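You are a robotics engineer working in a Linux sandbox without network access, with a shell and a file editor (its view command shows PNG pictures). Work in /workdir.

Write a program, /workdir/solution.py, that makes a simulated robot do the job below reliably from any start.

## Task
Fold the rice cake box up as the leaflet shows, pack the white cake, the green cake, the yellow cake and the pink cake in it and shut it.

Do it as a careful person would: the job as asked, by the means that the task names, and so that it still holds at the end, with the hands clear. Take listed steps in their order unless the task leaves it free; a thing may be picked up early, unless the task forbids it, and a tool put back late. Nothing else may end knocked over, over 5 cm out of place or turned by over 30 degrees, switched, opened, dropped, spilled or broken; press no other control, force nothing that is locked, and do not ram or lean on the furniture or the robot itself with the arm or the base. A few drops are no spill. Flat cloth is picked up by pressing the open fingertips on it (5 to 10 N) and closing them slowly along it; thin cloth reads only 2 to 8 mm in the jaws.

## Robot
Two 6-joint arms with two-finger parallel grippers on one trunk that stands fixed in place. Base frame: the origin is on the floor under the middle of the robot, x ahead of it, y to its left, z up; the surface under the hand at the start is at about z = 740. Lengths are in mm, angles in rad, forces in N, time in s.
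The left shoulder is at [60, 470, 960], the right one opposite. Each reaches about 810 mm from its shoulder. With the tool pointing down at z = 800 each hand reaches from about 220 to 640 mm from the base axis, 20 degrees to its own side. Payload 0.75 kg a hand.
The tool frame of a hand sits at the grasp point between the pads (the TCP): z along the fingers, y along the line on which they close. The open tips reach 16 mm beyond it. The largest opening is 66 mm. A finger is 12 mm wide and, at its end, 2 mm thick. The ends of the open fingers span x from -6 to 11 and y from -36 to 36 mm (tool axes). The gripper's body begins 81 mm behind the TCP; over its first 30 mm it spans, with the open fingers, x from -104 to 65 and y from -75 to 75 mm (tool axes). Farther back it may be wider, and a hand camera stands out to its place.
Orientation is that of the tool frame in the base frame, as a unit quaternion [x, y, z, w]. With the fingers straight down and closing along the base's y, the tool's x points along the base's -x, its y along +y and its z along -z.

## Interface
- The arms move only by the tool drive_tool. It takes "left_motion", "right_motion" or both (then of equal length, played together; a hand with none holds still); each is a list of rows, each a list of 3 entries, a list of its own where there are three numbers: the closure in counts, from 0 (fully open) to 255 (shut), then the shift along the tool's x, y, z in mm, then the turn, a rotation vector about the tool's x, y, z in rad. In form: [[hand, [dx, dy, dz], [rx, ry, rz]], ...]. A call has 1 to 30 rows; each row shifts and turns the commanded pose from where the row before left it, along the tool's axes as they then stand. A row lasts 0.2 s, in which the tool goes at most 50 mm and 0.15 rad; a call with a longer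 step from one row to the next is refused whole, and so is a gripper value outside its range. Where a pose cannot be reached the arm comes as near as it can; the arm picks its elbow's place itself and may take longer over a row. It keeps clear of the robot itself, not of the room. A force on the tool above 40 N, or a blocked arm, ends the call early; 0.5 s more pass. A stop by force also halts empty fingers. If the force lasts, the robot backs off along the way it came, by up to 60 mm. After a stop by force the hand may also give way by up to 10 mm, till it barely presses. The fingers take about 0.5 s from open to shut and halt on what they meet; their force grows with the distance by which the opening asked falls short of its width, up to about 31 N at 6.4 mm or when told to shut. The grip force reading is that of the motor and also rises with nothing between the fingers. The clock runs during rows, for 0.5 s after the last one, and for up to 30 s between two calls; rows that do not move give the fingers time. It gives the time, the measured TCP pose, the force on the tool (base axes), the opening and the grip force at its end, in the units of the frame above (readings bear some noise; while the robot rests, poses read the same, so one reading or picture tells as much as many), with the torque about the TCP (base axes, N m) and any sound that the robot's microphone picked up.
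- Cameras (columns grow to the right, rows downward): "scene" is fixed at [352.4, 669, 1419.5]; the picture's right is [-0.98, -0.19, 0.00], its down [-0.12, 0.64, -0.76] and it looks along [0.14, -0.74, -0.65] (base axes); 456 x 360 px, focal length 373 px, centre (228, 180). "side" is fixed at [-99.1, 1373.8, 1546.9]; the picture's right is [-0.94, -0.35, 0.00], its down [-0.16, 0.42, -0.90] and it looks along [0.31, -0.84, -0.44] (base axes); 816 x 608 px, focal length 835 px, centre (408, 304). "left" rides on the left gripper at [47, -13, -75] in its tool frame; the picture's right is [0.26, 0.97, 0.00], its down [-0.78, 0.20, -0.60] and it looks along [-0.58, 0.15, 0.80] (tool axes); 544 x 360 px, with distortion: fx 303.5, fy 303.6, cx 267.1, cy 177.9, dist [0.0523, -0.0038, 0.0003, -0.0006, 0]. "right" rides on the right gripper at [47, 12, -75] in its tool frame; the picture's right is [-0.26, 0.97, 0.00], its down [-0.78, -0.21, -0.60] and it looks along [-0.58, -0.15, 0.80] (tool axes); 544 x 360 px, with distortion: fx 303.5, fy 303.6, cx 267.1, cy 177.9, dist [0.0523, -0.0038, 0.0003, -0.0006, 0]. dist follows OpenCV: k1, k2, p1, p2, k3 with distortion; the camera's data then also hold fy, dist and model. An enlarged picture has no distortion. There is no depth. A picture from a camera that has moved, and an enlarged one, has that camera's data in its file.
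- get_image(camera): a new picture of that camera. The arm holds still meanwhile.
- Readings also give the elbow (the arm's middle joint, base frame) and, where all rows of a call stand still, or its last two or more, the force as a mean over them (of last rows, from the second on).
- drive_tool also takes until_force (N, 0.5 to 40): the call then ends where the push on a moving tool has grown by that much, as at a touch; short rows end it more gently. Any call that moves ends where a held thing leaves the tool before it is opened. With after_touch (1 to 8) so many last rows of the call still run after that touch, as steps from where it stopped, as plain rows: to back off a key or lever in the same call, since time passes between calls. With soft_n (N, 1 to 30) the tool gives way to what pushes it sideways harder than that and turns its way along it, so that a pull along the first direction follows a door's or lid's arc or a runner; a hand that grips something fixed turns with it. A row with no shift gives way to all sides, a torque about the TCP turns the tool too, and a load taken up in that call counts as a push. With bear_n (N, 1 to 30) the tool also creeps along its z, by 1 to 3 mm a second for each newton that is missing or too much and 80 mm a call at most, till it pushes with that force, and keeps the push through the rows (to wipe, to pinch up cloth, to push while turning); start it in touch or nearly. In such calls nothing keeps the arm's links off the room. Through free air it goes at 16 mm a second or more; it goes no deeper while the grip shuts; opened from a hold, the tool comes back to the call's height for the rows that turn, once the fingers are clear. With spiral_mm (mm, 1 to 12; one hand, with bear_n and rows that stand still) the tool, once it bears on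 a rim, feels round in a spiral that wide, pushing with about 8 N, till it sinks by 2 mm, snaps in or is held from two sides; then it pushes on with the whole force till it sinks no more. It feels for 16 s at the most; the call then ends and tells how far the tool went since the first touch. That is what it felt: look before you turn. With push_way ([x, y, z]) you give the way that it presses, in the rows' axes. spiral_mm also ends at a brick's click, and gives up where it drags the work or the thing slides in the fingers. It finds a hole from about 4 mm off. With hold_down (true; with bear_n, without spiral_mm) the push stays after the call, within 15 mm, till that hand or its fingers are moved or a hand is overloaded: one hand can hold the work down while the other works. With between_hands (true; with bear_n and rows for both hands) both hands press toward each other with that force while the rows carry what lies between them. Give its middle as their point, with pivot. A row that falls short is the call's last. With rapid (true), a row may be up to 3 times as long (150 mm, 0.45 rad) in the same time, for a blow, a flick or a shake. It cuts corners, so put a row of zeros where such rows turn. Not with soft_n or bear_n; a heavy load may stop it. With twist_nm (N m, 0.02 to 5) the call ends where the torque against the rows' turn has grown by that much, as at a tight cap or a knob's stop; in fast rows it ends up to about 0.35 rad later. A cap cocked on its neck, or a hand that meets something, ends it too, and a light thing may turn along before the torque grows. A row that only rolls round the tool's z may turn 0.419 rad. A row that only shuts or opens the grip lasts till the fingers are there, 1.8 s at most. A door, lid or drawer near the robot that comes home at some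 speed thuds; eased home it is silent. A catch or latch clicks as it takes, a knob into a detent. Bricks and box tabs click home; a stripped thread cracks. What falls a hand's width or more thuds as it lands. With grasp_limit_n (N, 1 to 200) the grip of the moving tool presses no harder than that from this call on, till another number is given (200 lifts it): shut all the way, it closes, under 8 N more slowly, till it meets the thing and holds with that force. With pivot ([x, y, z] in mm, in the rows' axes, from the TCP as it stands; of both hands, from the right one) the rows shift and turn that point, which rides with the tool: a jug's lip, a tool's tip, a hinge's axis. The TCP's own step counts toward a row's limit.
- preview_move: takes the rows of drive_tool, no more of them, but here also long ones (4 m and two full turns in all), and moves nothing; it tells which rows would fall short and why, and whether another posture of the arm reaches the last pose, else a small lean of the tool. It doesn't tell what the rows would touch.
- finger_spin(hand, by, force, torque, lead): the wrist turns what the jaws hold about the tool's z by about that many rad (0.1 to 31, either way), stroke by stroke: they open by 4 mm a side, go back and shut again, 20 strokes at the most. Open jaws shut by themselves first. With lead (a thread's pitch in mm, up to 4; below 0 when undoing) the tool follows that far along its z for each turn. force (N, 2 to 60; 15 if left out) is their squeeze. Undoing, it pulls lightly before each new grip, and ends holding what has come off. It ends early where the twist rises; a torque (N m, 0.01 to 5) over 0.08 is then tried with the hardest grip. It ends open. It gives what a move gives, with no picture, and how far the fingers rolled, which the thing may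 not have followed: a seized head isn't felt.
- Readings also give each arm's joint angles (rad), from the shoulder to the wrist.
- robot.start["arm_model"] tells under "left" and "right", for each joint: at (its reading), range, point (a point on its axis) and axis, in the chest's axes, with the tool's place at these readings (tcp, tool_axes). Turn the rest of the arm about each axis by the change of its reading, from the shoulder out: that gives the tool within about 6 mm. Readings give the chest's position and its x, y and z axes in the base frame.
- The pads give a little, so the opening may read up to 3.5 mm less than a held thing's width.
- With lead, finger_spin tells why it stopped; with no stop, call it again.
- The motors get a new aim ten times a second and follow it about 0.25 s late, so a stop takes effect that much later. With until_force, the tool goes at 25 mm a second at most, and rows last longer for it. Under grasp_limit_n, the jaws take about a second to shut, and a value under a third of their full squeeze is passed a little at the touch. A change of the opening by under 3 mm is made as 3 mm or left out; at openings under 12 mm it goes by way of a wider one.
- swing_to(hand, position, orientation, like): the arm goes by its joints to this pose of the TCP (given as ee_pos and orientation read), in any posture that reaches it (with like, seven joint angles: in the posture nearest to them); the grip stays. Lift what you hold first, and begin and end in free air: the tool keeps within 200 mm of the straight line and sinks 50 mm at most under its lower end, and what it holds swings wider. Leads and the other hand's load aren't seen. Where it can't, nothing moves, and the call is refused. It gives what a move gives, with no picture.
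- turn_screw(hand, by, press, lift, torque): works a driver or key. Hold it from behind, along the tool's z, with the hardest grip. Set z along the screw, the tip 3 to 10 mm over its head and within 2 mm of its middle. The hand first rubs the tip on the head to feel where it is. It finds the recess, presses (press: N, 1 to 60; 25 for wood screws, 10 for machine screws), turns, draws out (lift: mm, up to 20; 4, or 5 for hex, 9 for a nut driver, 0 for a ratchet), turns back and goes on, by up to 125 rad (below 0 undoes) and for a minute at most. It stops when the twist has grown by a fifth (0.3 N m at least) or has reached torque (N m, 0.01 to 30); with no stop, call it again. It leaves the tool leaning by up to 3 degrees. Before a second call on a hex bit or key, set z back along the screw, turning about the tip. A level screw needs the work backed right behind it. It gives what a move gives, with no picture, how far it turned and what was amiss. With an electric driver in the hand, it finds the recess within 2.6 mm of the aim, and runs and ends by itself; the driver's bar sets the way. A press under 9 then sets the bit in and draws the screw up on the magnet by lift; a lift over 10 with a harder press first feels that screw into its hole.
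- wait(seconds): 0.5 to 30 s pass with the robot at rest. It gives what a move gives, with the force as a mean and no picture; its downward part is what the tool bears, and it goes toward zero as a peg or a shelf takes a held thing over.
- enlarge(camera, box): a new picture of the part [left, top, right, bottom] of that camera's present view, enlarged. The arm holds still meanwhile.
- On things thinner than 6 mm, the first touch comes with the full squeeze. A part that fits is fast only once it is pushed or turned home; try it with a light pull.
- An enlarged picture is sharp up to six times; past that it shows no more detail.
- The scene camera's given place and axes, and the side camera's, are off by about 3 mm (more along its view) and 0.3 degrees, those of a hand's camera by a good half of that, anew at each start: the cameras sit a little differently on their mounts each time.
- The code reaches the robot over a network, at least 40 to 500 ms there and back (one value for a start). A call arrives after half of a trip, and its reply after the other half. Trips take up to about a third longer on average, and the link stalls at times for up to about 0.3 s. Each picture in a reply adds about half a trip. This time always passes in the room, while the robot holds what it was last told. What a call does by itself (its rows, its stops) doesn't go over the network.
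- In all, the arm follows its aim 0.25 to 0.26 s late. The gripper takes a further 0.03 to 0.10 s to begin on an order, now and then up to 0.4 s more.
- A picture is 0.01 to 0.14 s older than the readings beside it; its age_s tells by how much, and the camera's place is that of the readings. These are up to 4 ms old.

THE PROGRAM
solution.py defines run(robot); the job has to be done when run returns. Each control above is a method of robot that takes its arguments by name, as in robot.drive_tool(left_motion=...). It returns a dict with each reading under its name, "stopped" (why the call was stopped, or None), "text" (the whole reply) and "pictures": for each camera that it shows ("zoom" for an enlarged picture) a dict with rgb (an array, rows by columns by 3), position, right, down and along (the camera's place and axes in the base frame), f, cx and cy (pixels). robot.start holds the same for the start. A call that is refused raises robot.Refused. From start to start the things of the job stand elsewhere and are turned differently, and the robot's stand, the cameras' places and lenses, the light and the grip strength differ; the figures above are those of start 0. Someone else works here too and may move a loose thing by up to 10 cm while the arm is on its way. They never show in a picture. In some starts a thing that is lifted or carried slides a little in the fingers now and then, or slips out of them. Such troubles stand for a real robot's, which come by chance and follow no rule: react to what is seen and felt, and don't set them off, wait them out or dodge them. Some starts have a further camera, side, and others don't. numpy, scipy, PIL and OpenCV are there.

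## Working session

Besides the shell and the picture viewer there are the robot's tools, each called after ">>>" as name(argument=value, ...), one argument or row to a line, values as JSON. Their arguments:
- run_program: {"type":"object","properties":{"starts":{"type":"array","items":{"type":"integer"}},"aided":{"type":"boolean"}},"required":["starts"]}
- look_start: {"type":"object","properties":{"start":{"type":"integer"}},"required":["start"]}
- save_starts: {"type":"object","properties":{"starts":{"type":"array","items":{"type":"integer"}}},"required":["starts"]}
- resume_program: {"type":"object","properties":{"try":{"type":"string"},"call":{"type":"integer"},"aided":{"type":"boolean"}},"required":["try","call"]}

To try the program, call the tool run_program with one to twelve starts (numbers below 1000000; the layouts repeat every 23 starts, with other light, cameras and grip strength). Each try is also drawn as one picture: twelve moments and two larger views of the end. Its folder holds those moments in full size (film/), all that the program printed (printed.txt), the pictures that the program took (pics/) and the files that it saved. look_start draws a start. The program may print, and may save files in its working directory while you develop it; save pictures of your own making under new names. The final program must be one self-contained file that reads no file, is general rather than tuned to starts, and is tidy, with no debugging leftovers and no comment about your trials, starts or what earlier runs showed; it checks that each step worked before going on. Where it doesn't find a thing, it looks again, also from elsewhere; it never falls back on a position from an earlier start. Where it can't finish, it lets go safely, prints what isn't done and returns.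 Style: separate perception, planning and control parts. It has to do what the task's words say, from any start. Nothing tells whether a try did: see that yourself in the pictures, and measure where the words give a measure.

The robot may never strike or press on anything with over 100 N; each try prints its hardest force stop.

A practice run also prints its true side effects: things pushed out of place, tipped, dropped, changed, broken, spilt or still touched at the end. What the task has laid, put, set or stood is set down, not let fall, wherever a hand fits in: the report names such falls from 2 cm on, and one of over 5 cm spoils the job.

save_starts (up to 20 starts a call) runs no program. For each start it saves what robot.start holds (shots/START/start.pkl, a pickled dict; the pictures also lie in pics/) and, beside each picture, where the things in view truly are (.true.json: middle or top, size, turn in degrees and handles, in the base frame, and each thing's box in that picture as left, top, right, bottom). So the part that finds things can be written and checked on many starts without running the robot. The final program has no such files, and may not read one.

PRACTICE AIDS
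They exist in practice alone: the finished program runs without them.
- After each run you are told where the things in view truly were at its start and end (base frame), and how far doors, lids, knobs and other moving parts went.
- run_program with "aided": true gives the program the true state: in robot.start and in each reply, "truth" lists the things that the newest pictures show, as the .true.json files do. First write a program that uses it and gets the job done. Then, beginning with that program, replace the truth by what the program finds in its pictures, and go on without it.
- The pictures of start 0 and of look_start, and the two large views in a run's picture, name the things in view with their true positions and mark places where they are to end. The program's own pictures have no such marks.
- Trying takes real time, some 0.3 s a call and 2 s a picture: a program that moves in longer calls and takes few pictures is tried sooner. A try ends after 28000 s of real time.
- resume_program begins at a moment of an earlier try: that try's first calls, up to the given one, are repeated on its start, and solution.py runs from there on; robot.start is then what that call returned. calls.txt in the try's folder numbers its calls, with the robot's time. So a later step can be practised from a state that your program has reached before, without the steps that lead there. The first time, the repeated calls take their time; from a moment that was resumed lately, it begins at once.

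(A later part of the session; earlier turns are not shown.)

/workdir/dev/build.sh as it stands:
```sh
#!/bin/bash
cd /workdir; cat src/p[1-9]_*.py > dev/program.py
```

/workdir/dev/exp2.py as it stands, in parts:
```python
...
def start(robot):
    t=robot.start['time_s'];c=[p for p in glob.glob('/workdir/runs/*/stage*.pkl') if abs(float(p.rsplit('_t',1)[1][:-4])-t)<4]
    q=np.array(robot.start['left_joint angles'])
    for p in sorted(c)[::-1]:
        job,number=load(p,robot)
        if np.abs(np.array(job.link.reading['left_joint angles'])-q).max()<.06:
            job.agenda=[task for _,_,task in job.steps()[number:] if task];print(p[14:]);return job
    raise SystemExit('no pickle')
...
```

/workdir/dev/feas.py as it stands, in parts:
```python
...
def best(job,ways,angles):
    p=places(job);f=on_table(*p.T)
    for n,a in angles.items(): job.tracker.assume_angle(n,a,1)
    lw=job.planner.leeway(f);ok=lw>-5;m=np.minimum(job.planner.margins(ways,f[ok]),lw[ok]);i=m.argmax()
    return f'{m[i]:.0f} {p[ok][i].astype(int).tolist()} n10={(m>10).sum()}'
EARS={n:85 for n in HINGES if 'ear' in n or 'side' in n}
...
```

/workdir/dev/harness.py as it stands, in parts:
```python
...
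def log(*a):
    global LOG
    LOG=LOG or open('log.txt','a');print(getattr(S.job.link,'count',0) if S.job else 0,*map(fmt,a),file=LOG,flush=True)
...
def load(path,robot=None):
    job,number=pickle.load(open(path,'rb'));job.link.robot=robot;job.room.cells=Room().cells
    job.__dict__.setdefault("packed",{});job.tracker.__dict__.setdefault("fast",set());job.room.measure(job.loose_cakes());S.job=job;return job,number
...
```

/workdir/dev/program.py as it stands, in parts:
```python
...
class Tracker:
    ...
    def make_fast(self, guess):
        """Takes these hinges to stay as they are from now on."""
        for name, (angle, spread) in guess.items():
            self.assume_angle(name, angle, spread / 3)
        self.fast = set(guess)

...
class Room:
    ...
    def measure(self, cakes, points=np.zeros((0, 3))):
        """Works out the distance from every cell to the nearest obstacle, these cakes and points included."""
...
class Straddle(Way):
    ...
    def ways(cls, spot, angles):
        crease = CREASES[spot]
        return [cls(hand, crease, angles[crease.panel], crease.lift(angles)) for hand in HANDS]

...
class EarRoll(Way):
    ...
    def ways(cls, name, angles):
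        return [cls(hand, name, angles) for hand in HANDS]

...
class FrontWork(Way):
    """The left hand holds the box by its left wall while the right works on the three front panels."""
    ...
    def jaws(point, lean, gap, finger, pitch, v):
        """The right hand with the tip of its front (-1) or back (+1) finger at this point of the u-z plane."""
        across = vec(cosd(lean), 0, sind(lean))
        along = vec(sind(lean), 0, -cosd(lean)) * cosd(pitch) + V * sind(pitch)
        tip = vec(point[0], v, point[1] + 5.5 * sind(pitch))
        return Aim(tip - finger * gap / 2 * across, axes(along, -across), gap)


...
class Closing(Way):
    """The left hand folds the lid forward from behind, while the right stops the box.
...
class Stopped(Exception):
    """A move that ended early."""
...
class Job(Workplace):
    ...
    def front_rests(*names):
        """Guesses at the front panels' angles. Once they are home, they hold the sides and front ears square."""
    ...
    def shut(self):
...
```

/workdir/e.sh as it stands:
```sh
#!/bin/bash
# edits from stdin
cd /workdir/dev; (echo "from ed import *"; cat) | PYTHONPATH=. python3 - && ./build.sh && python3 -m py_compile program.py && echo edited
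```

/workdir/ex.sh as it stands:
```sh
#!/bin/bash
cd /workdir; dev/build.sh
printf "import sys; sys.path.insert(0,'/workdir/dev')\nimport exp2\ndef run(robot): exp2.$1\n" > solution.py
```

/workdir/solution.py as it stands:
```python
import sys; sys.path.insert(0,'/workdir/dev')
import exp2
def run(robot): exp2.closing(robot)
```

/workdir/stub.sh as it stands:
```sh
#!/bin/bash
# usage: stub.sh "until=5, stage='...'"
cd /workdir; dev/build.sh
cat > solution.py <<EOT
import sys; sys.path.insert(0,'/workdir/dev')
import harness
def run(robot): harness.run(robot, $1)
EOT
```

```bash
cd /workdir; sed -n '/end fold_lid/,$p' runs/086_start54/log.txt | cut -c1-200
```

```text
763 end fold_lid [2, 0, 1] B=90 L=58 Fl=66 wL=92 wR=91 l [87, 48] [33, 85] F [2, -2] r [-88, 30] [-88, 30] F [-5, 3]
764 tuck_flap [2, 0, 1] B=90 L=58 Fl=66 wL=92 wR=91 l [87, 48] [33, 85] F [2, -2] r [-88, 30] [-88, 30] F [-5, 3]
765  [2, 0, 1] B=90 L=58 Fl=66 wL=92 wR=91 l [86, 49] [32, 86] F [2, -2] r [-134, 59] [-113, 79] F [5, -5]
766  [1, -1, 1] B=90 L=58 Fl=66 wL=92 wR=91 l [87, 50] [32, 87] F [2, -1] r [-149, 104] [-115, 125] F [0, -3]
767  [1, -1, 1] B=90 L=58 Fl=66 wL=92 wR=91 l [87, 50] [32, 87] F [2, -2] r [-131, 138] [-94, 154] F [-7, -1]
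770  [0, -1, 1] B=90 L=60 Fl=93 wL=92 wR=91 l [87, 47] [33, 84] F [0, -4] r [-67, 106] [-30, 122] F [-12, 1]
771  [0, -1, 1] B=90 L=64 Fl=106 wL=92 wR=91 l [88, 47] [33, 84] F [1, -3] r [-63, 95] [-27, 112] F [1, 3]
772  [0, -1, 1] B=90 L=68 Fl=112 wL=92 wR=91 l [86, 47] [32, 84] F [1, -4] r [-64, 82] [-28, 100] F [5, 2]
773  [0, 0, 2] B=90 L=76 Fl=118 wL=92 wR=91 l [87, 46] [32, 83] F [2, -4] r [-63, 63] [-29, 84] F [8, -1]
775  [-2, -1, 3] B=90 L=78 Fl=97 wL=92 wR=91 l [86, 46] [32, 84] F [0, -2] r [-75, 64] [-24, 80] F [-2, 2]
776  [-2, -1, 3] B=90 L=80 Fl=96 wL=92 wR=91 l [86, 47] [32, 84] F [-2, -3] r [-91, 66] [-31, 78] F [12, -1]
778 end tuck_flap [-3, -1, 2] B=90 L=83 Fl=95 wL=92 wR=91 l [87, 47] [33, 84] F [-1, -1] r [-103, 61] [-38, 70] F [9, -3]
779 press_lid [-3, -1, 2] B=90 L=83 Fl=95 wL=92 wR=91 l [87, 47] [33, 84] F [-1, -1] r [-103, 61] [-38, 70] F [9, -3]
780  [-3, -1, 2] B=90 L=86 Fl=94 wL=92 wR=91 l [87, 47] [33, 85] F [-1, -1] r [-107, 56] [-43, 66] F [6, 2]
781  [-3, -1, 2] B=90 L=90 Fl=90 wL=92 wR=91 l [87, 47] [33, 85] F [-1, -1] r [-108, 45] [-43, 55] F [0, 4]
783  [-3, -1, 2] B=90 L=92 Fl=88 wL=92 wR=91 l [123, 68] [69, 106] F [-2, -4] r [-107, 41] [-42, 51] F [-7, 5]
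784  [-3, -1, 2] B=90 L=92 Fl=88 wL=92 wR=91 l [152, 97] [98, 134] F [-1, -4] r [-107, 41] [-42, 51] F [-6, 5]
785  [-3, -1, 2] B=90 L=92 Fl=88 wL=92 wR=91 l [184, 125] [129, 163] F [-1, -3] r [-107, 41] [-42, 51] F [-7, 5]
787  [-3, -1, 2] B=90 L=92 Fl=88 wL=92 wR=91 l [195, 134] [140, 172] F [0, -5] r [-117, 70] [-52, 80] F [0, -4]
788  [-3, -1, 2] B=90 L=92 Fl=88 wL=92 wR=91 l [195, 135] [140, 173] F [-1, -5] r [-121, 110] [-57, 120] F [0, -4]
790 end press_lid [-3, -1, 2] B=90 L=92 Fl=88 wL=92 wR=91 l [195, 135] [140, 173] F [0, -4] r [-123, 123] [-58, 133] F [1, -4]
793 swing right [24.0 -4.0 0.0 146 115 67 17.0] [24.0 -3.0 146 115 66 16.0]
797 look lrSC 439/596,418/610,310/588,280/708,281/694,346/728 [355 102 73] err[0.0 -1.0 0.0] L=93(92) Fl=88(88) beL=83(90)
797 END
```

```bash
cd /workdir; cat >> dev/exp2.py <<'E'
def retry(robot):
    job=start(robot);job.tracker.make_fast(*job.front_rests('home'))
    for name in('fold_lid','tuck_flap'):
        def w(way,old=getattr(job,name),name=name,n=[0]):
            old(way);n[0]+=1;log('did',name)
            if n[0]==1: raise Stopped('test')
        setattr(job,name,w)
    job.shut();log('END')
E
./ex.sh "retry(robot)"
```

```text
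(no output)
```

>>> resume_program(
  try="083_start54",
  call=735,
  aided=true,
)

```text
start 54: the program ran to its end; ended at 1486 s after 88 calls; force stops 0; side effects: none; picture: runs/087_start54/film.png
truly, at the start (base frame, mm): rice cake box middle [327.0, 133.0, 741.0], turned -112.0 degrees; white cake middle [409.0, -184.0, 767.0], turned 163.0 degrees; rice cake box inside top [328.0, 132.0, 743.0], turned -112.0 degrees; green cake middle [316.0, -160.0, 767.0], turned 171.0 degrees; yellow cake middle [385.0, -277.0, 767.0], turned 159.0 degrees; pink cake middle [292.0, -253.0, 767.0], turned 167.0 degrees; rice cake box right side middle [285.0, 30.0, 741.0], turned to 0.0 degrees (shut 90.0, open 0.0); rice cake box back wall middle [425.0, 93.0, 741.0], turned to -0.0 degrees (shut 90.0, open 0.0); rice cake box right back ear middle [383.0, -10.0, 741.0], turned to 0.0 degrees (shut 90.0, open 0.0); rice cake box front wall middle [228.0, 173.0, 741.0], turned to -0.0 degrees (shut 90.0, open 0.0); rice cake box right front ear middle [185.0, 71.0, 741.0], turned to -0.0 degrees (shut 90.0, open 0.0); rice cake box left side middle [369.0, 236.0, 741.0], turned to 0.0 degrees (shut 90.0, open 0.0); cake board middle [351.0, -219.0, 746.0], turned 165.0 degrees; rice cake box wall top middle [202.0, 183.0, 741.0], turned to -0.0 degrees (shut 90.0, open 0.0); rice cake box left back ear middle [466.0, 196.0, 741.0], turned to 0.0 degrees (shut 90.0, open 0.0); rice cake box lid middle [519.0, 55.0, 741.0], turned to 0.0 degrees (shut 90.0, open 0.0)
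truly, at the end (base frame, mm): white cake middle [332.0, 146.0, 758.0], turned -18.0 degrees; rice cake box inside top [354.0, 108.0, 743.0], turned -17.0 degrees; green cake middle [314.0, 86.0, 758.0], turned 162.0 degrees; yellow cake middle [399.0, 128.0, 758.0], turned -108.0 degrees; pink cake middle [380.0, 68.0, 758.0], turned 73.0 degrees; cake board middle [351.0, -219.0, 746.0], turned 165.0 degrees; rice cake box left back ear middle [320.0, 199.0, 766.0], turned to 89.6 degrees (shut 90.0, open 0.0); rice cake box back wall middle [378.0, 186.0, 766.0], turned to 87.6 degrees (shut 90.0, open 0.0); rice cake box wall top middle [331.0, 32.0, 791.0], turned to 78.2 degrees (shut 90.0, open 0.0); rice cake box left lid wing middle [277.0, 135.0, 768.0], turned to 91.7 degrees (shut 90.0, open 0.0); rice cake box left side middle [271.0, 132.0, 766.0], turned to 89.7 degrees (shut 90.0, open 0.0); rice cake box front wall middle [330.0, 29.0, 766.0], turned to 89.6 degrees (shut 90.0, open 0.0); rice cake box lid middle [356.0, 114.0, 787.0], turned to 94.9 degrees (shut 90.0, open 0.0); rice cake box inner wall middle [332.0, 35.0, 768.0], turned to 100.7 degrees (shut 90.0, open 0.0); rice cake box lid flap middle [333.0, 40.0, 764.0], turned to 84.9 degrees (shut 90.0, open 0.0); rice cake box right lid wing middle [433.0, 87.0, 768.0], turned to 90.3 degrees (shut 90.0, open 0.0)
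truly, parts that move: rice cake box right side turns from 90 (shut) to 0 (open) degrees: 0 at the start, 0 to 89.7 on the way, 89.7 at the end; rice cake box back wall turns from 90 (shut) to 0 (open) degrees: -0 at the start, -0 to 90.5 on the way, 87.6 at the end; rice cake box right back ear turns from 90 (shut) to 0 (open) degrees: 0 at the start, 0 to 90.1 on the way, 90 at the end; rice cake box front wall turns from 90 (shut) to 0 (open) degrees: -0 at the start, -0 to 90 on the way, 89.6 at the end; rice cake box right front ear turns from 90 (shut) to 0 (open) degrees: -0 at the start, -0 to 89.6 on the way, 89.6 at the end; rice cake box left side turns from 90 (shut) to 0 (open) degrees: 0 at the start, 0 to 89.7 on the way, 89.7 at the end; rice cake box wall top turns from 90 (shut) to 0 (open) degrees: -0 at the start, -0 to 78.2 on the way, 78.2 at the end; rice cake box left back ear turns from 90 (shut) to 0 (open) degrees: 0 at the start, 0 to 90 on the way, 89.6 at the end
083_start54/stage22_c735_t1320.9.pkl
```

```bash
cd /workdir; sed -n '/did fold/,$p' runs/087_start54/log.txt | cut -c1-200
```

```text
761 did fold_lid
770 swing right [24.0 -4.0 0.0 146 115 67 17.0] [24.0 -3.0 146 115 67 16.0]
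774 look lrSC 344/553,318/589,338/616,572/688,568/688,565/684 [357 111 72] err[1.0 -2.0 0.0] B=46(46) L=30(30)
774 reach Closing m=11 l+1+1 r+1-1
777 swing right [43 19.0 0.0 108 -91 -50 -27.0] [43 19.0 109 -92 -49 -26.0]
781 look lrSC 294/354 [357 111 72] err[1.0 -2.0 0.0] Fl=68(66)
788 look lrSC 204/340,206/340 [359 113 72] err[2.0 -2.0 -1.0] B=92(90) L=59(60) Fl=69(66) beL=85(90) beR=83(90)
788 did fold_lid
792 did tuck_flap
801 swing right [24.0 -4.0 0.0 146 116 67 16.0] [24.0 -2.0 146 115 67 17.0]
805 look lrSC 364/548,459/596,304/614,286/661,265/692,282/700,364/548,459/596,306/614,285/658,272/702,280/700 [355 105 73] err[1.0 -2.0 0.0] B=87(86) L=80(81) Fl=89(92) beL=84(89)
805 reach Closing m=10 l+1+1 r+1-1
808 swing right [43 17.0 0.0 109 -92 -51 -27.0] [42 17.0 110 -92 -50 -27.0]
812 look lrSC 181/288 [355 105 73] err[1.0 -2.0 -0.0] beL=84(89)
819 swing right [23.0 -4.0 0.0 146 114 66 18.0] [24.0 -3.0 146 113 66 18.0]
823 look lrSC 404/574,398/593,302/616,267/652,275/690,330/695 [356 105 73] err[2.0 -2.0 -0.0] L=94(95) Fl=88(85) beL=81(90)
823 END
```

```bash
cd /workdir/dev; cat > f_close3.py <<'E'
from feas import *
import multiprocessing as mp
FIN={**EARS,'front':90,'top':80,'inner':99,'back':28,'lid':3,'flap':66,'left wing':85,'right wing':85}
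def one(a):
    job,_=load(glob.glob(f'/workdir/runs/{a}/stage01*')[0]);job.packed={c:0 for c in CAKES};job.room.measure([])
    out=[]
    for aside,lean in ((26,55),(26,45),(33,45),(26,35),(33,35)):
        Closing.ASIDE=aside;w=Closing.ways(FIN)[0];w.keys['right'][:2]=[FrontWork.jaws(p,lean,0,1,aside,0) for p in((-135,95),(-85,30))];out.append(best(job,[w],FIN))
    return a,out
with mp.Pool(4) as p:
    for a,o in p.map(one,sys.argv[1:]): print(a,o)
E
nproc; python3 f_close3.py 083_start46 083_start48 083_start50 083_start54 083_start55 071_start35 071_start41 071_start39
```

```text
2
083_start46 ['22 [350, 70, 58] n10=108', '22 [330, 70, 58] n10=204', '22 [330, 70, 58] n10=163', '22 [330, 70, 58] n10=312', '22 [330, 70, 58] n10=279']
083_start48 ['14 [360, 180, 50] n10=9', '15 [370, 170, 50] n10=24', '16 [330, 160, 50] n10=28', '16 [330, 160, 50] n10=30', '16 [330, 160, 50] n10=28']
083_start50 ['17 [350, 160, 54] n10=43', '22 [330, 150, 58] n10=155', '22 [340, 160, 54] n10=115', '22 [330, 130, 58] n10=264', '22 [330, 140, 58] n10=223']
083_start54 ['11 [320, 110, 66] n10=62', '22 [330, 90, 62] n10=214', '22 [330, 90, 62] n10=158', '22 [330, 60, 58] n10=500', '22 [330, 70, 58] n10=456']
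083_start55 ['9 [310, 60, 70] n10=0', '9 [310, 60, 70] n10=0', '9 [310, 60, 70] n10=0', '9 [310, 60, 70] n10=0', '9 [310, 60, 70] n10=0']
071_start35 ['10 [340, 180, 54] n10=1', '16 [330, 180, 58] n10=13', '18 [330, 180, 54] n10=20', '18 [330, 180, 54] n10=26', '18 [330, 180, 54] n10=21']
071_start41 ['6 [360, 190, 46] n10=0', '13 [320, 190, 58] n10=3', '16 [330, 190, 50] n10=10', '17 [330, 180, 58] n10=35', '16 [340, 180, 54] n10=23']
071_start39 ['21 [330, 160, 62] n10=48', '22 [330, 160, 58] n10=73', '22 [330, 160, 58] n10=82', '22 [330, 160, 58] n10=92', '22 [330, 160, 58] n10=82']
```

```bash
cd /workdir; ./e.sh <<'E'
sub(p3,"PITCH, ASIDE = 50.0, 26.0","PITCH, ASIDE = 50.0, 28.0")
sub(p3,"FrontWork.jaws(point, 55, 0, 1, self.ASIDE, 0) for point in ((-135, 95), (-98, 36), (-85, 30))","FrontWork.jaws(point, 44, 0, 1, self.ASIDE, 0) for point in ((-135, 95), (-98, 36), (-85, 30))")
E
./stub.sh ""
```

```text
edited
```

>>> run_program(
  starts=[58,59,60,61,62,63,64,65,66,67,68,70],
  aided=true,
)

```text
start 58: the program ran to its end; ended at 1385 s after 869 calls; force stops 4, the hardest at 55 N; side effects: none; picture: runs/088_start58/film.png
truly, at the start (base frame, mm): rice cake box middle [446.0, 266.0, 741.0], turned -16.0 degrees; white cake middle [464.0, -113.0, 767.0], turned 93.0 degrees; rice cake box inside top [447.0, 268.0, 743.0], turned -16.0 degrees; green cake middle [455.0, -18.0, 767.0], turned 101.0 degrees; yellow cake middle [368.0, -122.0, 767.0], turned 89.0 degrees; pink cake middle [360.0, -26.0, 767.0], turned 97.0 degrees; cake board middle [412.0, -70.0, 746.0], turned 95.0 degrees; rice cake box left front ear middle [311.0, 193.0, 741.0], turned to -0.0 degrees (shut 90.0, open 0.0); rice cake box inner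 wall middle [403.0, 111.0, 741.0], turned to -0.0 degrees (shut 90.0, open 0.0); rice cake box wall top middle [410.0, 137.0, 741.0], turned to -0.0 degrees (shut 90.0, open 0.0); rice cake box front wall middle [418.0, 164.0, 741.0], turned to -0.0 degrees (shut 90.0, open 0.0); rice cake box left side middle [339.0, 296.0, 741.0], turned to 0.0 degrees (shut 90.0, open 0.0); rice cake box right front ear middle [524.0, 133.0, 741.0], turned to -0.0 degrees (shut 90.0, open 0.0); rice cake box right side middle [553.0, 236.0, 741.0], turned to 0.0 degrees (shut 90.0, open 0.0); rice cake box left back ear middle [368.0, 398.0, 741.0], turned to 0.0 degrees (shut 90.0, open 0.0); rice cake box back wall middle [475.0, 369.0, 741.0], turned to -0.0 degrees (shut 90.0, open 0.0)
truly, at the end (base frame, mm): rice cake box middle [325.0, 178.0, 741.0], turned -34.0 degrees; white cake middle [314.0, 226.0, 758.0], turned 146.0 degrees; rice cake box inside top [326.0, 180.0, 743.0], turned -34.0 degrees; green cake middle [278.0, 175.0, 758.0], turned 146.0 degrees; yellow cake middle [371.0, 188.0, 758.0], turned -124.0 degrees; pink cake middle [336.0, 138.0, 758.0], turned -124.0 degrees; rice cake box left back ear middle [320.0, 277.0, 766.0], turned to 89.6 degrees (shut 90.0, open 0.0); rice cake box left lid wing middle [259.0, 227.0, 768.0], turned to 92.7 degrees (shut 90.0, open 0.0); rice cake box back wall middle [371.0, 246.0, 766.0], turned to 89.6 degrees (shut 90.0, open 0.0); rice cake box left side middle [253.0, 227.0, 766.0], turned to 89.5 degrees (shut 90.0, open 0.0); rice cake box lid middle [328.0, 183.0, 787.0], turned to 92.8 degrees (shut 90.0, open 0.0); rice cake box right back ear middle [418.0, 210.0, 766.0], turned to 89.6 degrees (shut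 90.0, open 0.0); cake board middle [412.0, -70.0, 746.0], turned 95.0 degrees; rice cake box wall top middle [281.0, 114.0, 792.0], turned to 73.4 degrees (shut 90.0, open 0.0); rice cake box inner wall middle [283.0, 117.0, 768.0], turned to 105.4 degrees (shut 90.0, open 0.0); rice cake box lid flap middle [285.0, 120.0, 764.0], turned to 87.3 degrees (shut 90.0, open 0.0)
truly, parts that move: rice cake box left front ear turns from 90 (shut) to 0 (open) degrees: -0 at the start, -27 to 159.9 on the way, 89.6 at the end; rice cake box inner wall turns from 90 (shut) to 0 (open) degrees: -0 at the start, -0.1 to 107.8 on the way, 105.4 at the end; rice cake box wall top turns from 90 (shut) to 0 (open) degrees: -0 at the start, -0 to 97.5 on the way, 73.4 at the end; rice cake box front wall turns from 90 (shut) to 0 (open) degrees: -0 at the start, -0.1 to 90.5 on the way, 89.7 at the end; rice cake box left side turns from 90 (shut) to 0 (open) degrees: 0 at the start, -0.3 to 146 on the way, 89.5 at the end; rice cake box right front ear turns from 90 (shut) to 0 (open) degrees: -0 at the start, -24.9 to 157.9 on the way, 89.6 at the end; rice cake box right side turns from 90 (shut) to 0 (open) degrees: 0 at the start, 0 to 147.4 on the way, 89.5 at the end; rice cake box left back ear turns from 90 (shut) to 0 (open) degrees: 0 at the start, -27.2 to 161.9 on the way, 89.6 at the end
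END

start 59: the program ran to its end; ended at 2194 s after 1056 calls; force stops 2, the hardest at 40 N; side effects: none; picture: runs/088_start59/film.png
truly, at the start (base frame, mm): rice cake box middle [324.0, 169.0, 741.0], turned -65.0 degrees; white cake middle [536.0, -114.0, 767.0], turned 179.0 degrees; rice cake box inside top [325.0, 169.0, 743.0], turned -65.0 degrees; green cake middle [440.0, -116.0, 767.0], turned -173.0 degrees; yellow cake middle [539.0, -210.0, 767.0], turned 175.0 degrees; pink cake middle [443.0, -212.0, 767.0], turned -177.0 degrees; rice cake box right side middle [370.0, 68.0, 741.0], turned to 0.0 degrees (shut 90.0, open 0.0); rice cake box right front ear middle [272.0, 23.0, 741.0], turned to -0.0 degrees (shut 90.0, open 0.0); cake board middle [489.0, -163.0, 746.0], turned -179.0 degrees; rice cake box right back ear middle [466.0, 112.0, 741.0], turned to 0.0 degrees (shut 90.0, open 0.0); rice cake box front wall middle [227.0, 125.0, 741.0], turned to -0.0 degrees (shut 90.0, open 0.0); rice cake box wall top middle [202.0, 113.0, 741.0], turned to -0.0 degrees (shut 90.0, open 0.0); rice cake box back wall middle [420.0, 213.0, 741.0], turned to -0.0 degrees (shut 90.0, open 0.0); rice cake box inner wall middle [177.0, 102.0, 741.0], turned to -0.0 degrees (shut 90.0, open 0.0); rice cake box left side middle [278.0, 270.0, 741.0], turned to 0.0 degrees (shut 90.0, open 0.0); rice cake box left front ear middle [180.0, 225.0, 741.0], turned to -0.0 degrees (shut 90.0, open 0.0)
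truly, at the end (base frame, mm): rice cake box middle [322.0, -34.0, 741.0], turned -21.0 degrees; white cake middle [311.0, 22.0, 758.0], turned -113.0 degrees; rice cake box inside top [323.0, -33.0, 743.0], turned -21.0 degrees; green cake middle [284.0, -36.0, 758.0], turned 157.0 degrees; yellow cake middle [371.0, -8.0, 758.0], turned -112.0 degrees; pink cake middle [345.0, -68.0, 758.0], turned -113.0 degrees; rice cake box wall top middle [293.0, -107.0, 791.0], turned to 80.9 degrees (shut 90.0, open 0.0); rice cake box right front ear middle [346.0, -128.0, 766.0], turned to 89.6 degrees (shut 90.0, open 0.0); rice cake box front wall middle [292.0, -110.0, 766.0], turned to 89.5 degrees (shut 90.0, open 0.0); rice cake box inner wall middle [295.0, -104.0, 767.0], turned to 98.2 degrees (shut 90.0, open 0.0); rice cake box lid flap middle [376.0, 104.0, 931.0], turned to 77.6 degrees (shut 90.0, open 0.0); rice cake box left front ear middle [240.0, -86.0, 767.0], turned to 89.9 degrees (shut 90.0, open 0.0); rice cake box left lid wing middle [286.0, 114.0, 858.0], turned to 72.9 degrees (shut 90.0, open 0.0); rice cake box right side middle [402.0, -66.0, 766.0], turned to 90.9 degrees (shut 90.0, open 0.0); rice cake box lid middle [373.0, 97.0, 849.0], turned to 25.7 degrees (shut 90.0, open 0.0); rice cake box left side middle [241.0, -2.0, 766.0], turned to 88.7 degrees (shut 90.0, open 0.0)
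truly, parts that move: rice cake box right side turns from 90 (shut) to 0 (open) degrees: 0 at the start, 0 to 146.7 on the way, 90.9 at the end; rice cake box right front ear turns from 90 (shut) to 0 (open) degrees: -0 at the start, -27.9 to 161.5 on the way, 89.6 at the end; rice cake box right back ear turns from 90 (shut) to 0 (open) degrees: 0 at the start, -28 to 161.5 on the way, 88.9 at the end; rice cake box front wall turns from 90 (shut) to 0 (open) degrees: -0 at the start, -0.1 to 90.7 on the way, 89.5 at the end; rice cake box wall top turns from 90 (shut) to 0 (open) degrees: -0 at the start, -0 to 98.2 on the way, 80.9 at the end; rice cake box back wall turns from 90 (shut) to 0 (open) degrees: -0 at the start, -7.3 to 91.2 on the way, 85.6 at the end; rice cake box inner wall turns from 90 (shut) to 0 (open) degrees: -0 at the start, -0.1 to 110 on the way, 98.2 at the end; rice cake box left side turns from 90 (shut) to 0 (open) degrees: 0 at the start, -0.2 to 152.4 on the way, 88.7 at the end
GIVEN UP at 22 the lid does not stay shut

start 60: the program ran to its end; ended at 1467 s after 823 calls; force stops 2, the hardest at 40 N; side effects: none; picture: runs/088_start60/film.png
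truly, at the start (base frame, mm): rice cake box middle [295.0, 65.0, 741.0], turned -58.0 degrees; white cake middle [402.0, -223.0, 767.0], turned -157.0 degrees; rice cake box inside top [297.0, 66.0, 743.0], turned -58.0 degrees; green cake middle [315.0, -263.0, 767.0], turned -149.0 degrees; yellow cake middle [442.0, -310.0, 767.0], turned -161.0 degrees; pink cake middle [355.0, -351.0, 767.0], turned -153.0 degrees; rice cake box right side middle [354.0, -30.0, 741.0], turned to 0.0 degrees (shut 90.0, open 0.0); rice cake box right back ear middle [444.0, 26.0, 741.0], turned to 0.0 degrees (shut 90.0, open 0.0); rice cake box back wall middle [386.0, 121.0, 741.0], turned to -0.0 degrees (shut 90.0, open 0.0); rice cake box right front ear middle [262.0, -86.0, 741.0], turned to -0.0 degrees (shut 90.0, open 0.0); rice cake box front wall middle [205.0, 9.0, 741.0], turned to -0.0 degrees (shut 90.0, open 0.0); rice cake box wall top middle [181.0, -6.0, 741.0], turned to -0.0 degrees (shut 90.0, open 0.0); rice cake box left side middle [237.0, 160.0, 741.0], turned to 0.0 degrees (shut 90.0, open 0.0); rice cake box right lid wing middle [527.0, 90.0, 741.0], turned to 0.0 degrees (shut 90.0, open 0.0); rice cake box inner wall middle [158.0, -20.0, 741.0], turned to -0.0 degrees (shut 90.0, open 0.0); rice cake box lid middle [472.0, 174.0, 741.0], turned to 0.0 degrees (shut 90.0, open 0.0)
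truly, at the end (base frame, mm): rice cake box middle [320.0, -35.0, 741.0], turned -39.0 degrees; white cake middle [316.0, 15.0, 758.0], turned -128.0 degrees; rice cake box inside top [321.0, -33.0, 743.0], turned -39.0 degrees; green cake middle [276.0, -34.0, 758.0], turned -41.0 degrees; yellow cake middle [371.0, -27.0, 758.0], turned -37.0 degrees; pink cake middle [330.0, -76.0, 758.0], turned -40.0 degrees; rice cake box wall top middle [270.0, -96.0, 791.0], turned to 81.5 degrees (shut 90.0, open 0.0); rice cake box right front ear middle [315.0, -132.0, 766.0], turned to 89.6 degrees (shut 90.0, open 0.0); rice cake box lid flap middle [276.0, -89.0, 774.0], turned to 88.1 degrees (shut 90.0, open 0.0); rice cake box front wall middle [268.0, -98.0, 766.0], turned to 89.5 degrees (shut 90.0, open 0.0); rice cake box inner wall middle [273.0, -93.0, 767.0], turned to 97.6 degrees (shut 90.0, open 0.0); rice cake box right lid wing middle [385.0, -83.0, 773.0], turned to 92.3 degrees (shut 90.0, open 0.0); rice cake box lid middle [324.0, -29.0, 792.0], turned to 91.3 degrees (shut 90.0, open 0.0); rice cake box right side middle [387.0, -89.0, 766.0], turned to 89.7 degrees (shut 90.0, open 0.0); cake board middle [379.0, -287.0, 746.0], turned -155.0 degrees; rice cake box left lid wing middle [260.0, 19.0, 774.0], turned to 94.8 degrees (shut 90.0, open 0.0)
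truly, parts that move: rice cake box right side turns from 90 (shut) to 0 (open) degrees: 0 at the start, 0 to 148.7 on the way, 89.7 at the end; rice cake box right back ear turns from 90 (shut) to 0 (open) degrees: 0 at the start, -29.7 to 161 on the way, 89.6 at the end; rice cake box back wall turns from 90 (shut) to 0 (open) degrees: -0 at the start, -9.6 to 90.5 on the way, 87.3 at the end; rice cake box right front ear turns from 90 (shut) to 0 (open) degrees: -0 at the start, -28.4 to 150.8 on the way, 89.6 at the end; rice cake box front wall turns from 90 (shut) to 0 (open) degrees: -0 at the start, -0.1 to 90.5 on the way, 89.5 at the end; rice cake box wall top turns from 90 (shut) to 0 (open) degrees: -0 at the start, -0 to 98.2 on the way, 81.5 at the end; rice cake box left side turns from 90 (shut) to 0 (open) degrees: 0 at the start, -0.2 to 151.5 on the way, 89.6 at the end; rice cake box right lid wing turns from 90 (shut) to 0 (open) degrees: 0 at the start, 0 to 168.9 on the way, 92.3 at the end
END

start 61: the program ran to its end; ended at 1291 s after 759 calls; force stops 1, the hardest at 40 N; side effects: none; picture: runs/088_start61/film.png
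truly, at the start (base frame, mm): rice cake box middle [270.0, 175.0, 741.0], turned -70.0 degrees; white cake middle [340.0, -183.0, 767.0], turned -19.0 degrees; rice cake box inside top [272.0, 175.0, 743.0], turned -70.0 degrees; green cake middle [432.0, -212.0, 767.0], turned -11.0 degrees; yellow cake middle [369.0, -92.0, 767.0], turned -23.0 degrees; pink cake middle [461.0, -120.0, 767.0], turned -15.0 degrees; cake board middle [401.0, -152.0, 746.0], turned -17.0 degrees; rice cake box right side middle [308.0, 70.0, 741.0], turned to 0.0 degrees (shut 90.0, open 0.0); rice cake box right back ear middle [407.0, 106.0, 741.0], turned to 0.0 degrees (shut 90.0, open 0.0); rice cake box back wall middle [370.0, 211.0, 741.0], turned to -0.0 degrees (shut 90.0, open 0.0); rice cake box right front ear middle [207.0, 34.0, 741.0], turned to -0.0 degrees (shut 90.0, open 0.0); rice cake box front wall middle [170.0, 139.0, 741.0], turned to -0.0 degrees (shut 90.0, open 0.0); rice cake box right lid wing middle [502.0, 151.0, 741.0], turned to 0.0 degrees (shut 90.0, open 0.0); rice cake box lid middle [465.0, 245.0, 741.0], turned to 0.0 degrees (shut 90.0, open 0.0); rice cake box left side middle [232.0, 279.0, 741.0], turned to 0.0 degrees (shut 90.0, open 0.0); rice cake box wall top middle [144.0, 129.0, 741.0], turned to -0.0 degrees (shut 90.0, open 0.0)
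truly, at the end (base frame, mm): rice cake box middle [349.0, 129.0, 741.0], turned -35.0 degrees; white cake middle [341.0, 182.0, 758.0], turned 56.0 degrees; rice cake box inside top [350.0, 130.0, 743.0], turned -35.0 degrees; green cake middle [309.0, 132.0, 758.0], turned 146.0 degrees; yellow cake middle [399.0, 139.0, 758.0], turned 56.0 degrees; pink cake middle [361.0, 88.0, 758.0], turned -35.0 degrees; rice cake box left back ear middle [346.0, 227.0, 766.0], turned to 89.4 degrees (shut 90.0, open 0.0); cake board middle [401.0, -152.0, 746.0], turned -17.0 degrees; rice cake box left lid wing middle [284.0, 179.0, 773.0], turned to 90.7 degrees (shut 90.0, open 0.0); rice cake box left side middle [278.0, 179.0, 766.0], turned to 89.5 degrees (shut 90.0, open 0.0); rice cake box back wall middle [397.0, 197.0, 766.0], turned to 87.4 degrees (shut 90.0, open 0.0); rice cake box lid middle [353.0, 135.0, 791.0], turned to 91.9 degrees (shut 90.0, open 0.0); rice cake box right front ear middle [351.0, 32.0, 766.0], turned to 89.6 degrees (shut 90.0, open 0.0); rice cake box wall top middle [304.0, 65.0, 791.0], turned to 79.1 degrees (shut 90.0, open 0.0); rice cake box right back ear middle [443.0, 159.0, 766.0], turned to 89.4 degrees (shut 90.0, open 0.0); rice cake box front wall middle [302.0, 62.0, 766.0], turned to 89.5 degrees (shut 90.0, open 0.0)
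truly, parts that move: rice cake box right side turns from 90 (shut) to 0 (open) degrees: 0 at the start, 0 to 146.7 on the way, 89.5 at the end; rice cake box right back ear turns from 90 (shut) to 0 (open) degrees: 0 at the start, -28.2 to 172 on the way, 89.4 at the end; rice cake box back wall turns from 90 (shut) to 0 (open) degrees: -0 at the start, -9 to 90.6 on the way, 87.4 at the end; rice cake box right front ear turns from 90 (shut) to 0 (open) degrees: -0 at the start, -27.9 to 155.2 on the way, 89.6 at the end; rice cake box front wall turns from 90 (shut) to 0 (open) degrees: -0 at the start, -0.1 to 90.7 on the way, 89.5 at the end; rice cake box right lid wing turns from 90 (shut) to 0 (open) degrees: 0 at the start, 0 to 171.6 on the way, 92.6 at the end; rice cake box lid turns from 90 (shut) to 0 (open) degrees: 0 at the start, -1.8 to 92.2 on the way, 91.9 at the end; rice cake box left side turns from 90 (shut) to 0 (open) degrees: 0 at the start, -0.2 to 149 on the way, 89.5 at the end
END

start 62: the program ran to its end; ended at 1286 s after 782 calls; force stops 1, the hardest at 40 N; side effects: none; picture: runs/088_start62/film.png
truly, at the start (base frame, mm): rice cake box middle [370.0, 297.0, 741.0], turned -77.0 degrees; white cake middle [567.0, 4.0, 767.0], turned 169.0 degrees; rice cake box inside top [371.0, 297.0, 743.0], turned -77.0 degrees; green cake middle [472.0, 19.0, 767.0], turned 177.0 degrees; yellow cake middle [552.0, -91.0, 767.0], turned 165.0 degrees; pink cake middle [457.0, -76.0, 767.0], turned 173.0 degrees; rice cake box right front ear middle [289.0, 165.0, 741.0], turned to -0.0 degrees (shut 90.0, open 0.0); rice cake box right side middle [394.0, 188.0, 741.0], turned to 0.0 degrees (shut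 90.0, open 0.0); rice cake box front wall middle [266.0, 274.0, 741.0], turned to -0.0 degrees (shut 90.0, open 0.0); rice cake box wall top middle [239.0, 268.0, 741.0], turned to -0.0 degrees (shut 90.0, open 0.0); rice cake box inner wall middle [212.0, 262.0, 741.0], turned to -0.0 degrees (shut 90.0, open 0.0); rice cake box right back ear middle [497.0, 212.0, 741.0], turned to 0.0 degrees (shut 90.0, open 0.0); rice cake box back wall middle [473.0, 320.0, 741.0], turned to -0.0 degrees (shut 90.0, open 0.0); rice cake box left front ear middle [241.0, 382.0, 741.0], turned to -0.0 degrees (shut 90.0, open 0.0); rice cake box left side middle [345.0, 405.0, 741.0], turned to 0.0 degrees (shut 90.0, open 0.0); cake board middle [512.0, -36.0, 746.0], turned 171.0 degrees
truly, at the end (base frame, mm): rice cake box middle [330.0, 162.0, 741.0], turned -37.0 degrees; white cake middle [319.0, 207.0, 758.0], turned -128.0 degrees; rice cake box inside top [331.0, 164.0, 743.0], turned -37.0 degrees; green cake middle [285.0, 159.0, 758.0], turned 143.0 degrees; yellow cake middle [380.0, 169.0, 758.0], turned 144.0 degrees; pink cake middle [344.0, 119.0, 758.0], turned 143.0 degrees; rice cake box left back ear middle [330.0, 261.0, 766.0], turned to 89.4 degrees (shut 90.0, open 0.0); rice cake box left lid wing middle [268.0, 214.0, 772.0], turned to 94.0 degrees (shut 90.0, open 0.0); rice cake box left side middle [261.0, 215.0, 766.0], turned to 89.5 degrees (shut 90.0, open 0.0); rice cake box back wall middle [380.0, 228.0, 766.0], turned to 87.4 degrees (shut 90.0, open 0.0); rice cake box lid middle [334.0, 168.0, 791.0], turned to 92.2 degrees (shut 90.0, open 0.0); rice cake box right back ear middle [425.0, 189.0, 766.0], turned to 89.4 degrees (shut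 90.0, open 0.0); rice cake box left front ear middle [237.0, 134.0, 766.0], turned to 89.6 degrees (shut 90.0, open 0.0); rice cake box wall top middle [283.0, 100.0, 791.0], turned to 78.5 degrees (shut 90.0, open 0.0); rice cake box lid flap middle [288.0, 106.0, 771.0], turned to 87.4 degrees (shut 90.0, open 0.0); rice cake box inner wall middle [285.0, 103.0, 768.0], turned to 100.5 degrees (shut 90.0, open 0.0)
truly, parts that move: rice cake box right front ear turns from 90 (shut) to 0 (open) degrees: -0 at the start, -26.9 to 160.1 on the way, 89.6 at the end; rice cake box right side turns from 90 (shut) to 0 (open) degrees: 0 at the start, 0 to 148 on the way, 89.5 at the end; rice cake box front wall turns from 90 (shut) to 0 (open) degrees: -0 at the start, -0.1 to 90.6 on the way, 89.5 at the end; rice cake box wall top turns from 90 (shut) to 0 (open) degrees: -0 at the start, -0 to 96.9 on the way, 78.5 at the end; rice cake box inner wall turns from 90 (shut) to 0 (open) degrees: -0 at the start, -0 to 108.7 on the way, 100.5 at the end; rice cake box right back ear turns from 90 (shut) to 0 (open) degrees: 0 at the start, -27.8 to 161 on the way, 89.4 at the end; rice cake box back wall turns from 90 (shut) to 0 (open) degrees: -0 at the start, -8.4 to 90.6 on the way, 87.4 at the end; rice cake box left front ear turns from 90 (shut) to 0 (open) degrees: -0 at the start, -32.2 to 159 on the way, 89.6 at the end
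END

start 63: the program ran to its end; ended at 1670 s after 930 calls; force stops 6, the hardest at 40 N; side effects: none; picture: runs/088_start63/film.png
truly, at the start (base frame, mm): rice cake box middle [334.0, 254.0, 741.0], turned -60.0 degrees; white cake middle [339.0, -172.0, 767.0], turned -14.0 degrees; rice cake box inside top [336.0, 255.0, 743.0], turned -60.0 degrees; green cake middle [433.0, -191.0, 767.0], turned -6.0 degrees; yellow cake middle [359.0, -78.0, 767.0], turned -18.0 degrees; pink cake middle [453.0, -98.0, 767.0], turned -10.0 degrees; cake board middle [396.0, -135.0, 746.0], turned -12.0 degrees; rice cake box right front ear middle [297.0, 104.0, 741.0], turned to -0.0 degrees (shut 90.0, open 0.0); rice cake box front wall middle [242.0, 201.0, 741.0], turned to -0.0 degrees (shut 90.0, open 0.0); rice cake box right side middle [390.0, 158.0, 741.0], turned to 0.0 degrees (shut 90.0, open 0.0); rice cake box wall top middle [218.0, 187.0, 741.0], turned to -0.0 degrees (shut 90.0, open 0.0); rice cake box inner wall middle [194.0, 173.0, 741.0], turned to 0.0 degrees (shut 90.0, open 0.0); rice cake box right back ear middle [481.0, 211.0, 741.0], turned to 0.0 degrees (shut 90.0, open 0.0); rice cake box left front ear middle [186.0, 296.0, 741.0], turned to -0.0 degrees (shut 90.0, open 0.0); rice cake box back wall middle [426.0, 308.0, 741.0], turned to -0.0 degrees (shut 90.0, open 0.0); rice cake box left side middle [279.0, 350.0, 741.0], turned to 0.0 degrees (shut 90.0, open 0.0)
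truly, at the end (base frame, mm): rice cake box middle [329.0, 150.0, 741.0], turned -28.0 degrees; white cake middle [313.0, 193.0, 758.0], turned -117.0 degrees; rice cake box inside top [330.0, 152.0, 743.0], turned -28.0 degrees; green cake middle [284.0, 138.0, 758.0], turned 159.0 degrees; yellow cake middle [377.0, 164.0, 758.0], turned 63.0 degrees; pink cake middle [345.0, 108.0, 758.0], turned 64.0 degrees; rice cake box left back ear middle [313.0, 247.0, 766.0], turned to 89.4 degrees (shut 90.0, open 0.0); rice cake box back wall middle [367.0, 223.0, 766.0], turned to 87.5 degrees (shut 90.0, open 0.0); rice cake box left lid wing middle [259.0, 192.0, 770.0], turned to 91.0 degrees (shut 90.0, open 0.0); cake board middle [396.0, -135.0, 746.0], turned -12.0 degrees; rice cake box left side middle [252.0, 190.0, 766.0], turned to 89.7 degrees (shut 90.0, open 0.0); rice cake box lid middle [332.0, 156.0, 788.0], turned to 93.9 degrees (shut 90.0, open 0.0); rice cake box right back ear middle [418.0, 192.0, 766.0], turned to 89.4 degrees (shut 90.0, open 0.0); rice cake box wall top middle [293.0, 80.0, 791.0], turned to 82.9 degrees (shut 90.0, open 0.0); rice cake box right lid wing middle [403.0, 116.0, 770.0], turned to 92.3 degrees (shut 90.0, open 0.0); rice cake box front wall middle [291.0, 77.0, 766.0], turned to 89.5 degrees (shut 90.0, open 0.0)
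truly, parts that move: rice cake box right front ear turns from 90 (shut) to 0 (open) degrees: -0 at the start, -27.8 to 161.1 on the way, 89.6 at the end; rice cake box front wall turns from 90 (shut) to 0 (open) degrees: -0 at the start, -0.1 to 90.6 on the way, 89.5 at the end; rice cake box right side turns from 90 (shut) to 0 (open) degrees: 0 at the start, 0 to 148.4 on the way, 89.7 at the end; rice cake box wall top turns from 90 (shut) to 0 (open) degrees: -0 at the start, -0.1 to 97.2 on the way, 82.9 at the end; rice cake box inner wall turns from 90 (shut) to 0 (open) degrees: 0 at the start, 0 to 108.1 on the way, 96.2 at the end; rice cake box right back ear turns from 90 (shut) to 0 (open) degrees: 0 at the start, -28.3 to 160.8 on the way, 89.4 at the end; rice cake box left front ear turns from 90 (shut) to 0 (open) degrees: -0 at the start, -27.9 to 159.5 on the way, 89.6 at the end; rice cake box back wall turns from 90 (shut) to 0 (open) degrees: -0 at the start, -9.1 to 90.5 on the way, 87.5 at the end
END

start 64: the program ran to its end; ended at 1559 s after 920 calls; force stops 4, the hardest at 40 N; side effects: none; picture: runs/088_start64/film.png
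truly, at the start (base frame, mm): rice cake box middle [308.0, 280.0, 741.0], turned -104.0 degrees; white cake middle [313.0, -112.0, 767.0], turned -12.0 degrees; rice cake box inside top [310.0, 280.0, 743.0], turned -104.0 degrees; green cake middle [408.0, -129.0, 767.0], turned -4.0 degrees; yellow cake middle [329.0, -18.0, 767.0], turned -16.0 degrees; pink cake middle [424.0, -34.0, 767.0], turned -8.0 degrees; cake board middle [369.0, -73.0, 746.0], turned -10.0 degrees; rice cake box left back ear middle [438.0, 362.0, 741.0], turned to 0.0 degrees (shut 90.0, open 0.0); rice cake box left lid wing middle [537.0, 327.0, 741.0], turned to 0.0 degrees (shut 90.0, open 0.0); rice cake box back wall middle [411.0, 254.0, 741.0], turned to -0.0 degrees (shut 90.0, open 0.0); rice cake box left side middle [335.0, 388.0, 741.0], turned to 0.0 degrees (shut 90.0, open 0.0); rice cake box lid middle [509.0, 230.0, 741.0], turned to 0.0 degrees (shut 90.0, open 0.0); rice cake box right back ear middle [384.0, 147.0, 741.0], turned to 0.0 degrees (shut 90.0, open 0.0); rice cake box lid flap middle [603.0, 206.0, 741.0], turned to 0.0 degrees (shut 90.0, open 0.0); rice cake box right side middle [281.0, 172.0, 741.0], turned to 0.0 degrees (shut 90.0, open 0.0); rice cake box right lid wing middle [488.0, 131.0, 741.0], turned to 0.0 degrees (shut 90.0, open 0.0)
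truly, at the end (base frame, mm): rice cake box middle [327.0, 167.0, 741.0], turned -18.0 degrees; white cake middle [306.0, 210.0, 758.0], turned 69.0 degrees; rice cake box inside top [327.0, 168.0, 743.0], turned -18.0 degrees; green cake middle [284.0, 144.0, 758.0], turned 164.0 degrees; yellow cake middle [318.0, -45.0, 777.0], turned 86.0 degrees; pink cake middle [424.0, -34.0, 767.0], turned -8.0 degrees; rice cake box wall top middle [303.0, 92.0, 791.0], turned to 78.7 degrees (shut 90.0, open 0.0); cake board middle [369.0, -73.0, 746.0], turned -10.0 degrees; rice cake box front wall middle [302.0, 89.0, 766.0], turned to 89.5 degrees (shut 90.0, open 0.0); rice cake box inner wall middle [304.0, 96.0, 768.0], turned to 100.3 degrees (shut 90.0, open 0.0); rice cake box right side middle [410.0, 140.0, 766.0], turned to 88.8 degrees (shut 90.0, open 0.0); rice cake box left side middle [244.0, 194.0, 766.0], turned to 88.7 degrees (shut 90.0, open 0.0); rice cake box right back ear middle [409.0, 225.0, 767.0], turned to 85.0 degrees (shut 90.0, open 0.0); rice cake box left back ear middle [295.0, 261.0, 767.0], turned to 86.4 degrees (shut 90.0, open 0.0); rice cake box back wall middle [359.0, 264.0, 754.0], turned to 31.6 degrees (shut 90.0, open 0.0); rice cake box right lid wing middle [462.0, 314.0, 824.0], turned to 89.0 degrees (shut 90.0, open 0.0)
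truly, parts that move: rice cake box left back ear turns from 90 (shut) to 0 (open) degrees: 0 at the start, -31.4 to 159.7 on the way, 86.4 at the end; rice cake box left lid wing turns from 90 (shut) to 0 (open) degrees: 0 at the start, 0 to 171.5 on the way, 93.3 at the end; rice cake box back wall turns from 90 (shut) to 0 (open) degrees: -0 at the start, -6.7 to 90.7 on the way, 31.6 at the end; rice cake box left side turns from 90 (shut) to 0 (open) degrees: 0 at the start, 0 to 148.2 on the way, 88.7 at the end; rice cake box lid turns from 90 (shut) to 0 (open) degrees: 0 at the start, -1.9 to 0.4 on the way, -0.8 at the end; rice cake box right back ear turns from 90 (shut) to 0 (open) degrees: 0 at the start, -27.8 to 161.7 on the way, 85 at the end; rice cake box lid flap turns from 90 (shut) to 0 (open) degrees: 0 at the start, 0 to 148.4 on the way, 75.2 at the end; rice cake box right side turns from 90 (shut) to 0 (open) degrees: 0 at the start, 0 to 148.1 on the way, 88.8 at the end
GIVEN UP at 20 the yellow cake does not get into the box

start 65: the program ran to its end; ended at 1306 s after 822 calls; force stops 4, the hardest at 40 N; side effects: none; picture: runs/088_start65/film.png
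truly, at the start (base frame, mm): rice cake box middle [331.0, 168.0, 741.0], turned -86.0 degrees; white cake middle [372.0, -108.0, 767.0], turned -106.0 degrees; rice cake box inside top [333.0, 168.0, 743.0], turned -86.0 degrees; green cake middle [350.0, -202.0, 767.0], turned -98.0 degrees; yellow cake middle [466.0, -131.0, 767.0], turned -110.0 degrees; pink cake middle [443.0, -224.0, 767.0], turned -102.0 degrees; rice cake box back wall middle [437.0, 176.0, 741.0], turned to -0.0 degrees (shut 90.0, open 0.0); rice cake box right back ear middle [445.0, 65.0, 741.0], turned to 0.0 degrees (shut 90.0, open 0.0); rice cake box right side middle [340.0, 57.0, 741.0], turned to 0.0 degrees (shut 90.0, open 0.0); cake board middle [408.0, -166.0, 746.0], turned -104.0 degrees; rice cake box right lid wing middle [549.0, 83.0, 741.0], turned to 0.0 degrees (shut 90.0, open 0.0); rice cake box lid middle [538.0, 184.0, 741.0], turned to 0.0 degrees (shut 90.0, open 0.0); rice cake box left back ear middle [428.0, 287.0, 741.0], turned to 0.0 degrees (shut 90.0, open 0.0); rice cake box left side middle [323.0, 279.0, 741.0], turned to 0.0 degrees (shut 90.0, open 0.0); rice cake box front wall middle [225.0, 160.0, 741.0], turned to -0.0 degrees (shut 90.0, open 0.0); rice cake box right front ear middle [232.0, 49.0, 741.0], turned to -0.0 degrees (shut 90.0, open 0.0)
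truly, at the end (base frame, mm): rice cake box middle [355.0, 94.0, 741.0], turned -38.0 degrees; white cake middle [349.0, 146.0, 758.0], turned -39.0 degrees; rice cake box inside top [357.0, 96.0, 743.0], turned -38.0 degrees; green cake middle [309.0, 94.0, 758.0], turned -37.0 degrees; yellow cake middle [413.0, 116.0, 758.0], turned -37.0 degrees; pink cake middle [365.0, 49.0, 758.0], turned -37.0 degrees; cake board middle [408.0, -166.0, 746.0], turned -104.0 degrees; rice cake box left back ear middle [356.0, 192.0, 766.0], turned to 89.4 degrees (shut 90.0, open 0.0); rice cake box right front ear middle [353.0, -3.0, 766.0], turned to 89.6 degrees (shut 90.0, open 0.0); rice cake box wall top middle [308.0, 32.0, 791.0], turned to 78.4 degrees (shut 90.0, open 0.0); rice cake box left lid wing middle [294.0, 146.0, 773.0], turned to 93.0 degrees (shut 90.0, open 0.0); rice cake box front wall middle [306.0, 29.0, 766.0], turned to 89.5 degrees (shut 90.0, open 0.0); rice cake box left side middle [287.0, 147.0, 766.0], turned to 89.5 degrees (shut 90.0, open 0.0); rice cake box lid flap middle [313.0, 38.0, 773.0], turned to 87.9 degrees (shut 90.0, open 0.0); rice cake box inner wall middle [310.0, 35.0, 768.0], turned to 100.6 degrees (shut 90.0, open 0.0); rice cake box back wall middle [406.0, 160.0, 766.0], turned to 87.3 degrees (shut 90.0, open 0.0)
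truly, parts that move: rice cake box back wall turns from 90 (shut) to 0 (open) degrees: -0 at the start, -6.4 to 90.7 on the way, 87.3 at the end; rice cake box right back ear turns from 90 (shut) to 0 (open) degrees: 0 at the start, -21.3 to 161.7 on the way, 89.8 at the end; rice cake box right side turns from 90 (shut) to 0 (open) degrees: 0 at the start, 0 to 145.3 on the way, 89.5 at the end; rice cake box right lid wing turns from 90 (shut) to 0 (open) degrees: 0 at the start, 0 to 168.8 on the way, 90.5 at the end; rice cake box lid turns from 90 (shut) to 0 (open) degrees: 0 at the start, -1.8 to 92.2 on the way, 91.7 at the end; rice cake box left back ear turns from 90 (shut) to 0 (open) degrees: 0 at the start, -26.7 to 159.5 on the way, 89.4 at the end; rice cake box left side turns from 90 (shut) to 0 (open) degrees: 0 at the start, -0.2 to 146.1 on the way, 89.5 at the end; rice cake box front wall turns from 90 (shut) to 0 (open) degrees: -0 at the start, -0.1 to 90.6 on the way, 89.5 at the end
END

start 66: the program ran to its end; ended at 1492 s after 862 calls; force stops 2, the hardest at 40 N; side effects: none; picture: runs/088_start66/film.png
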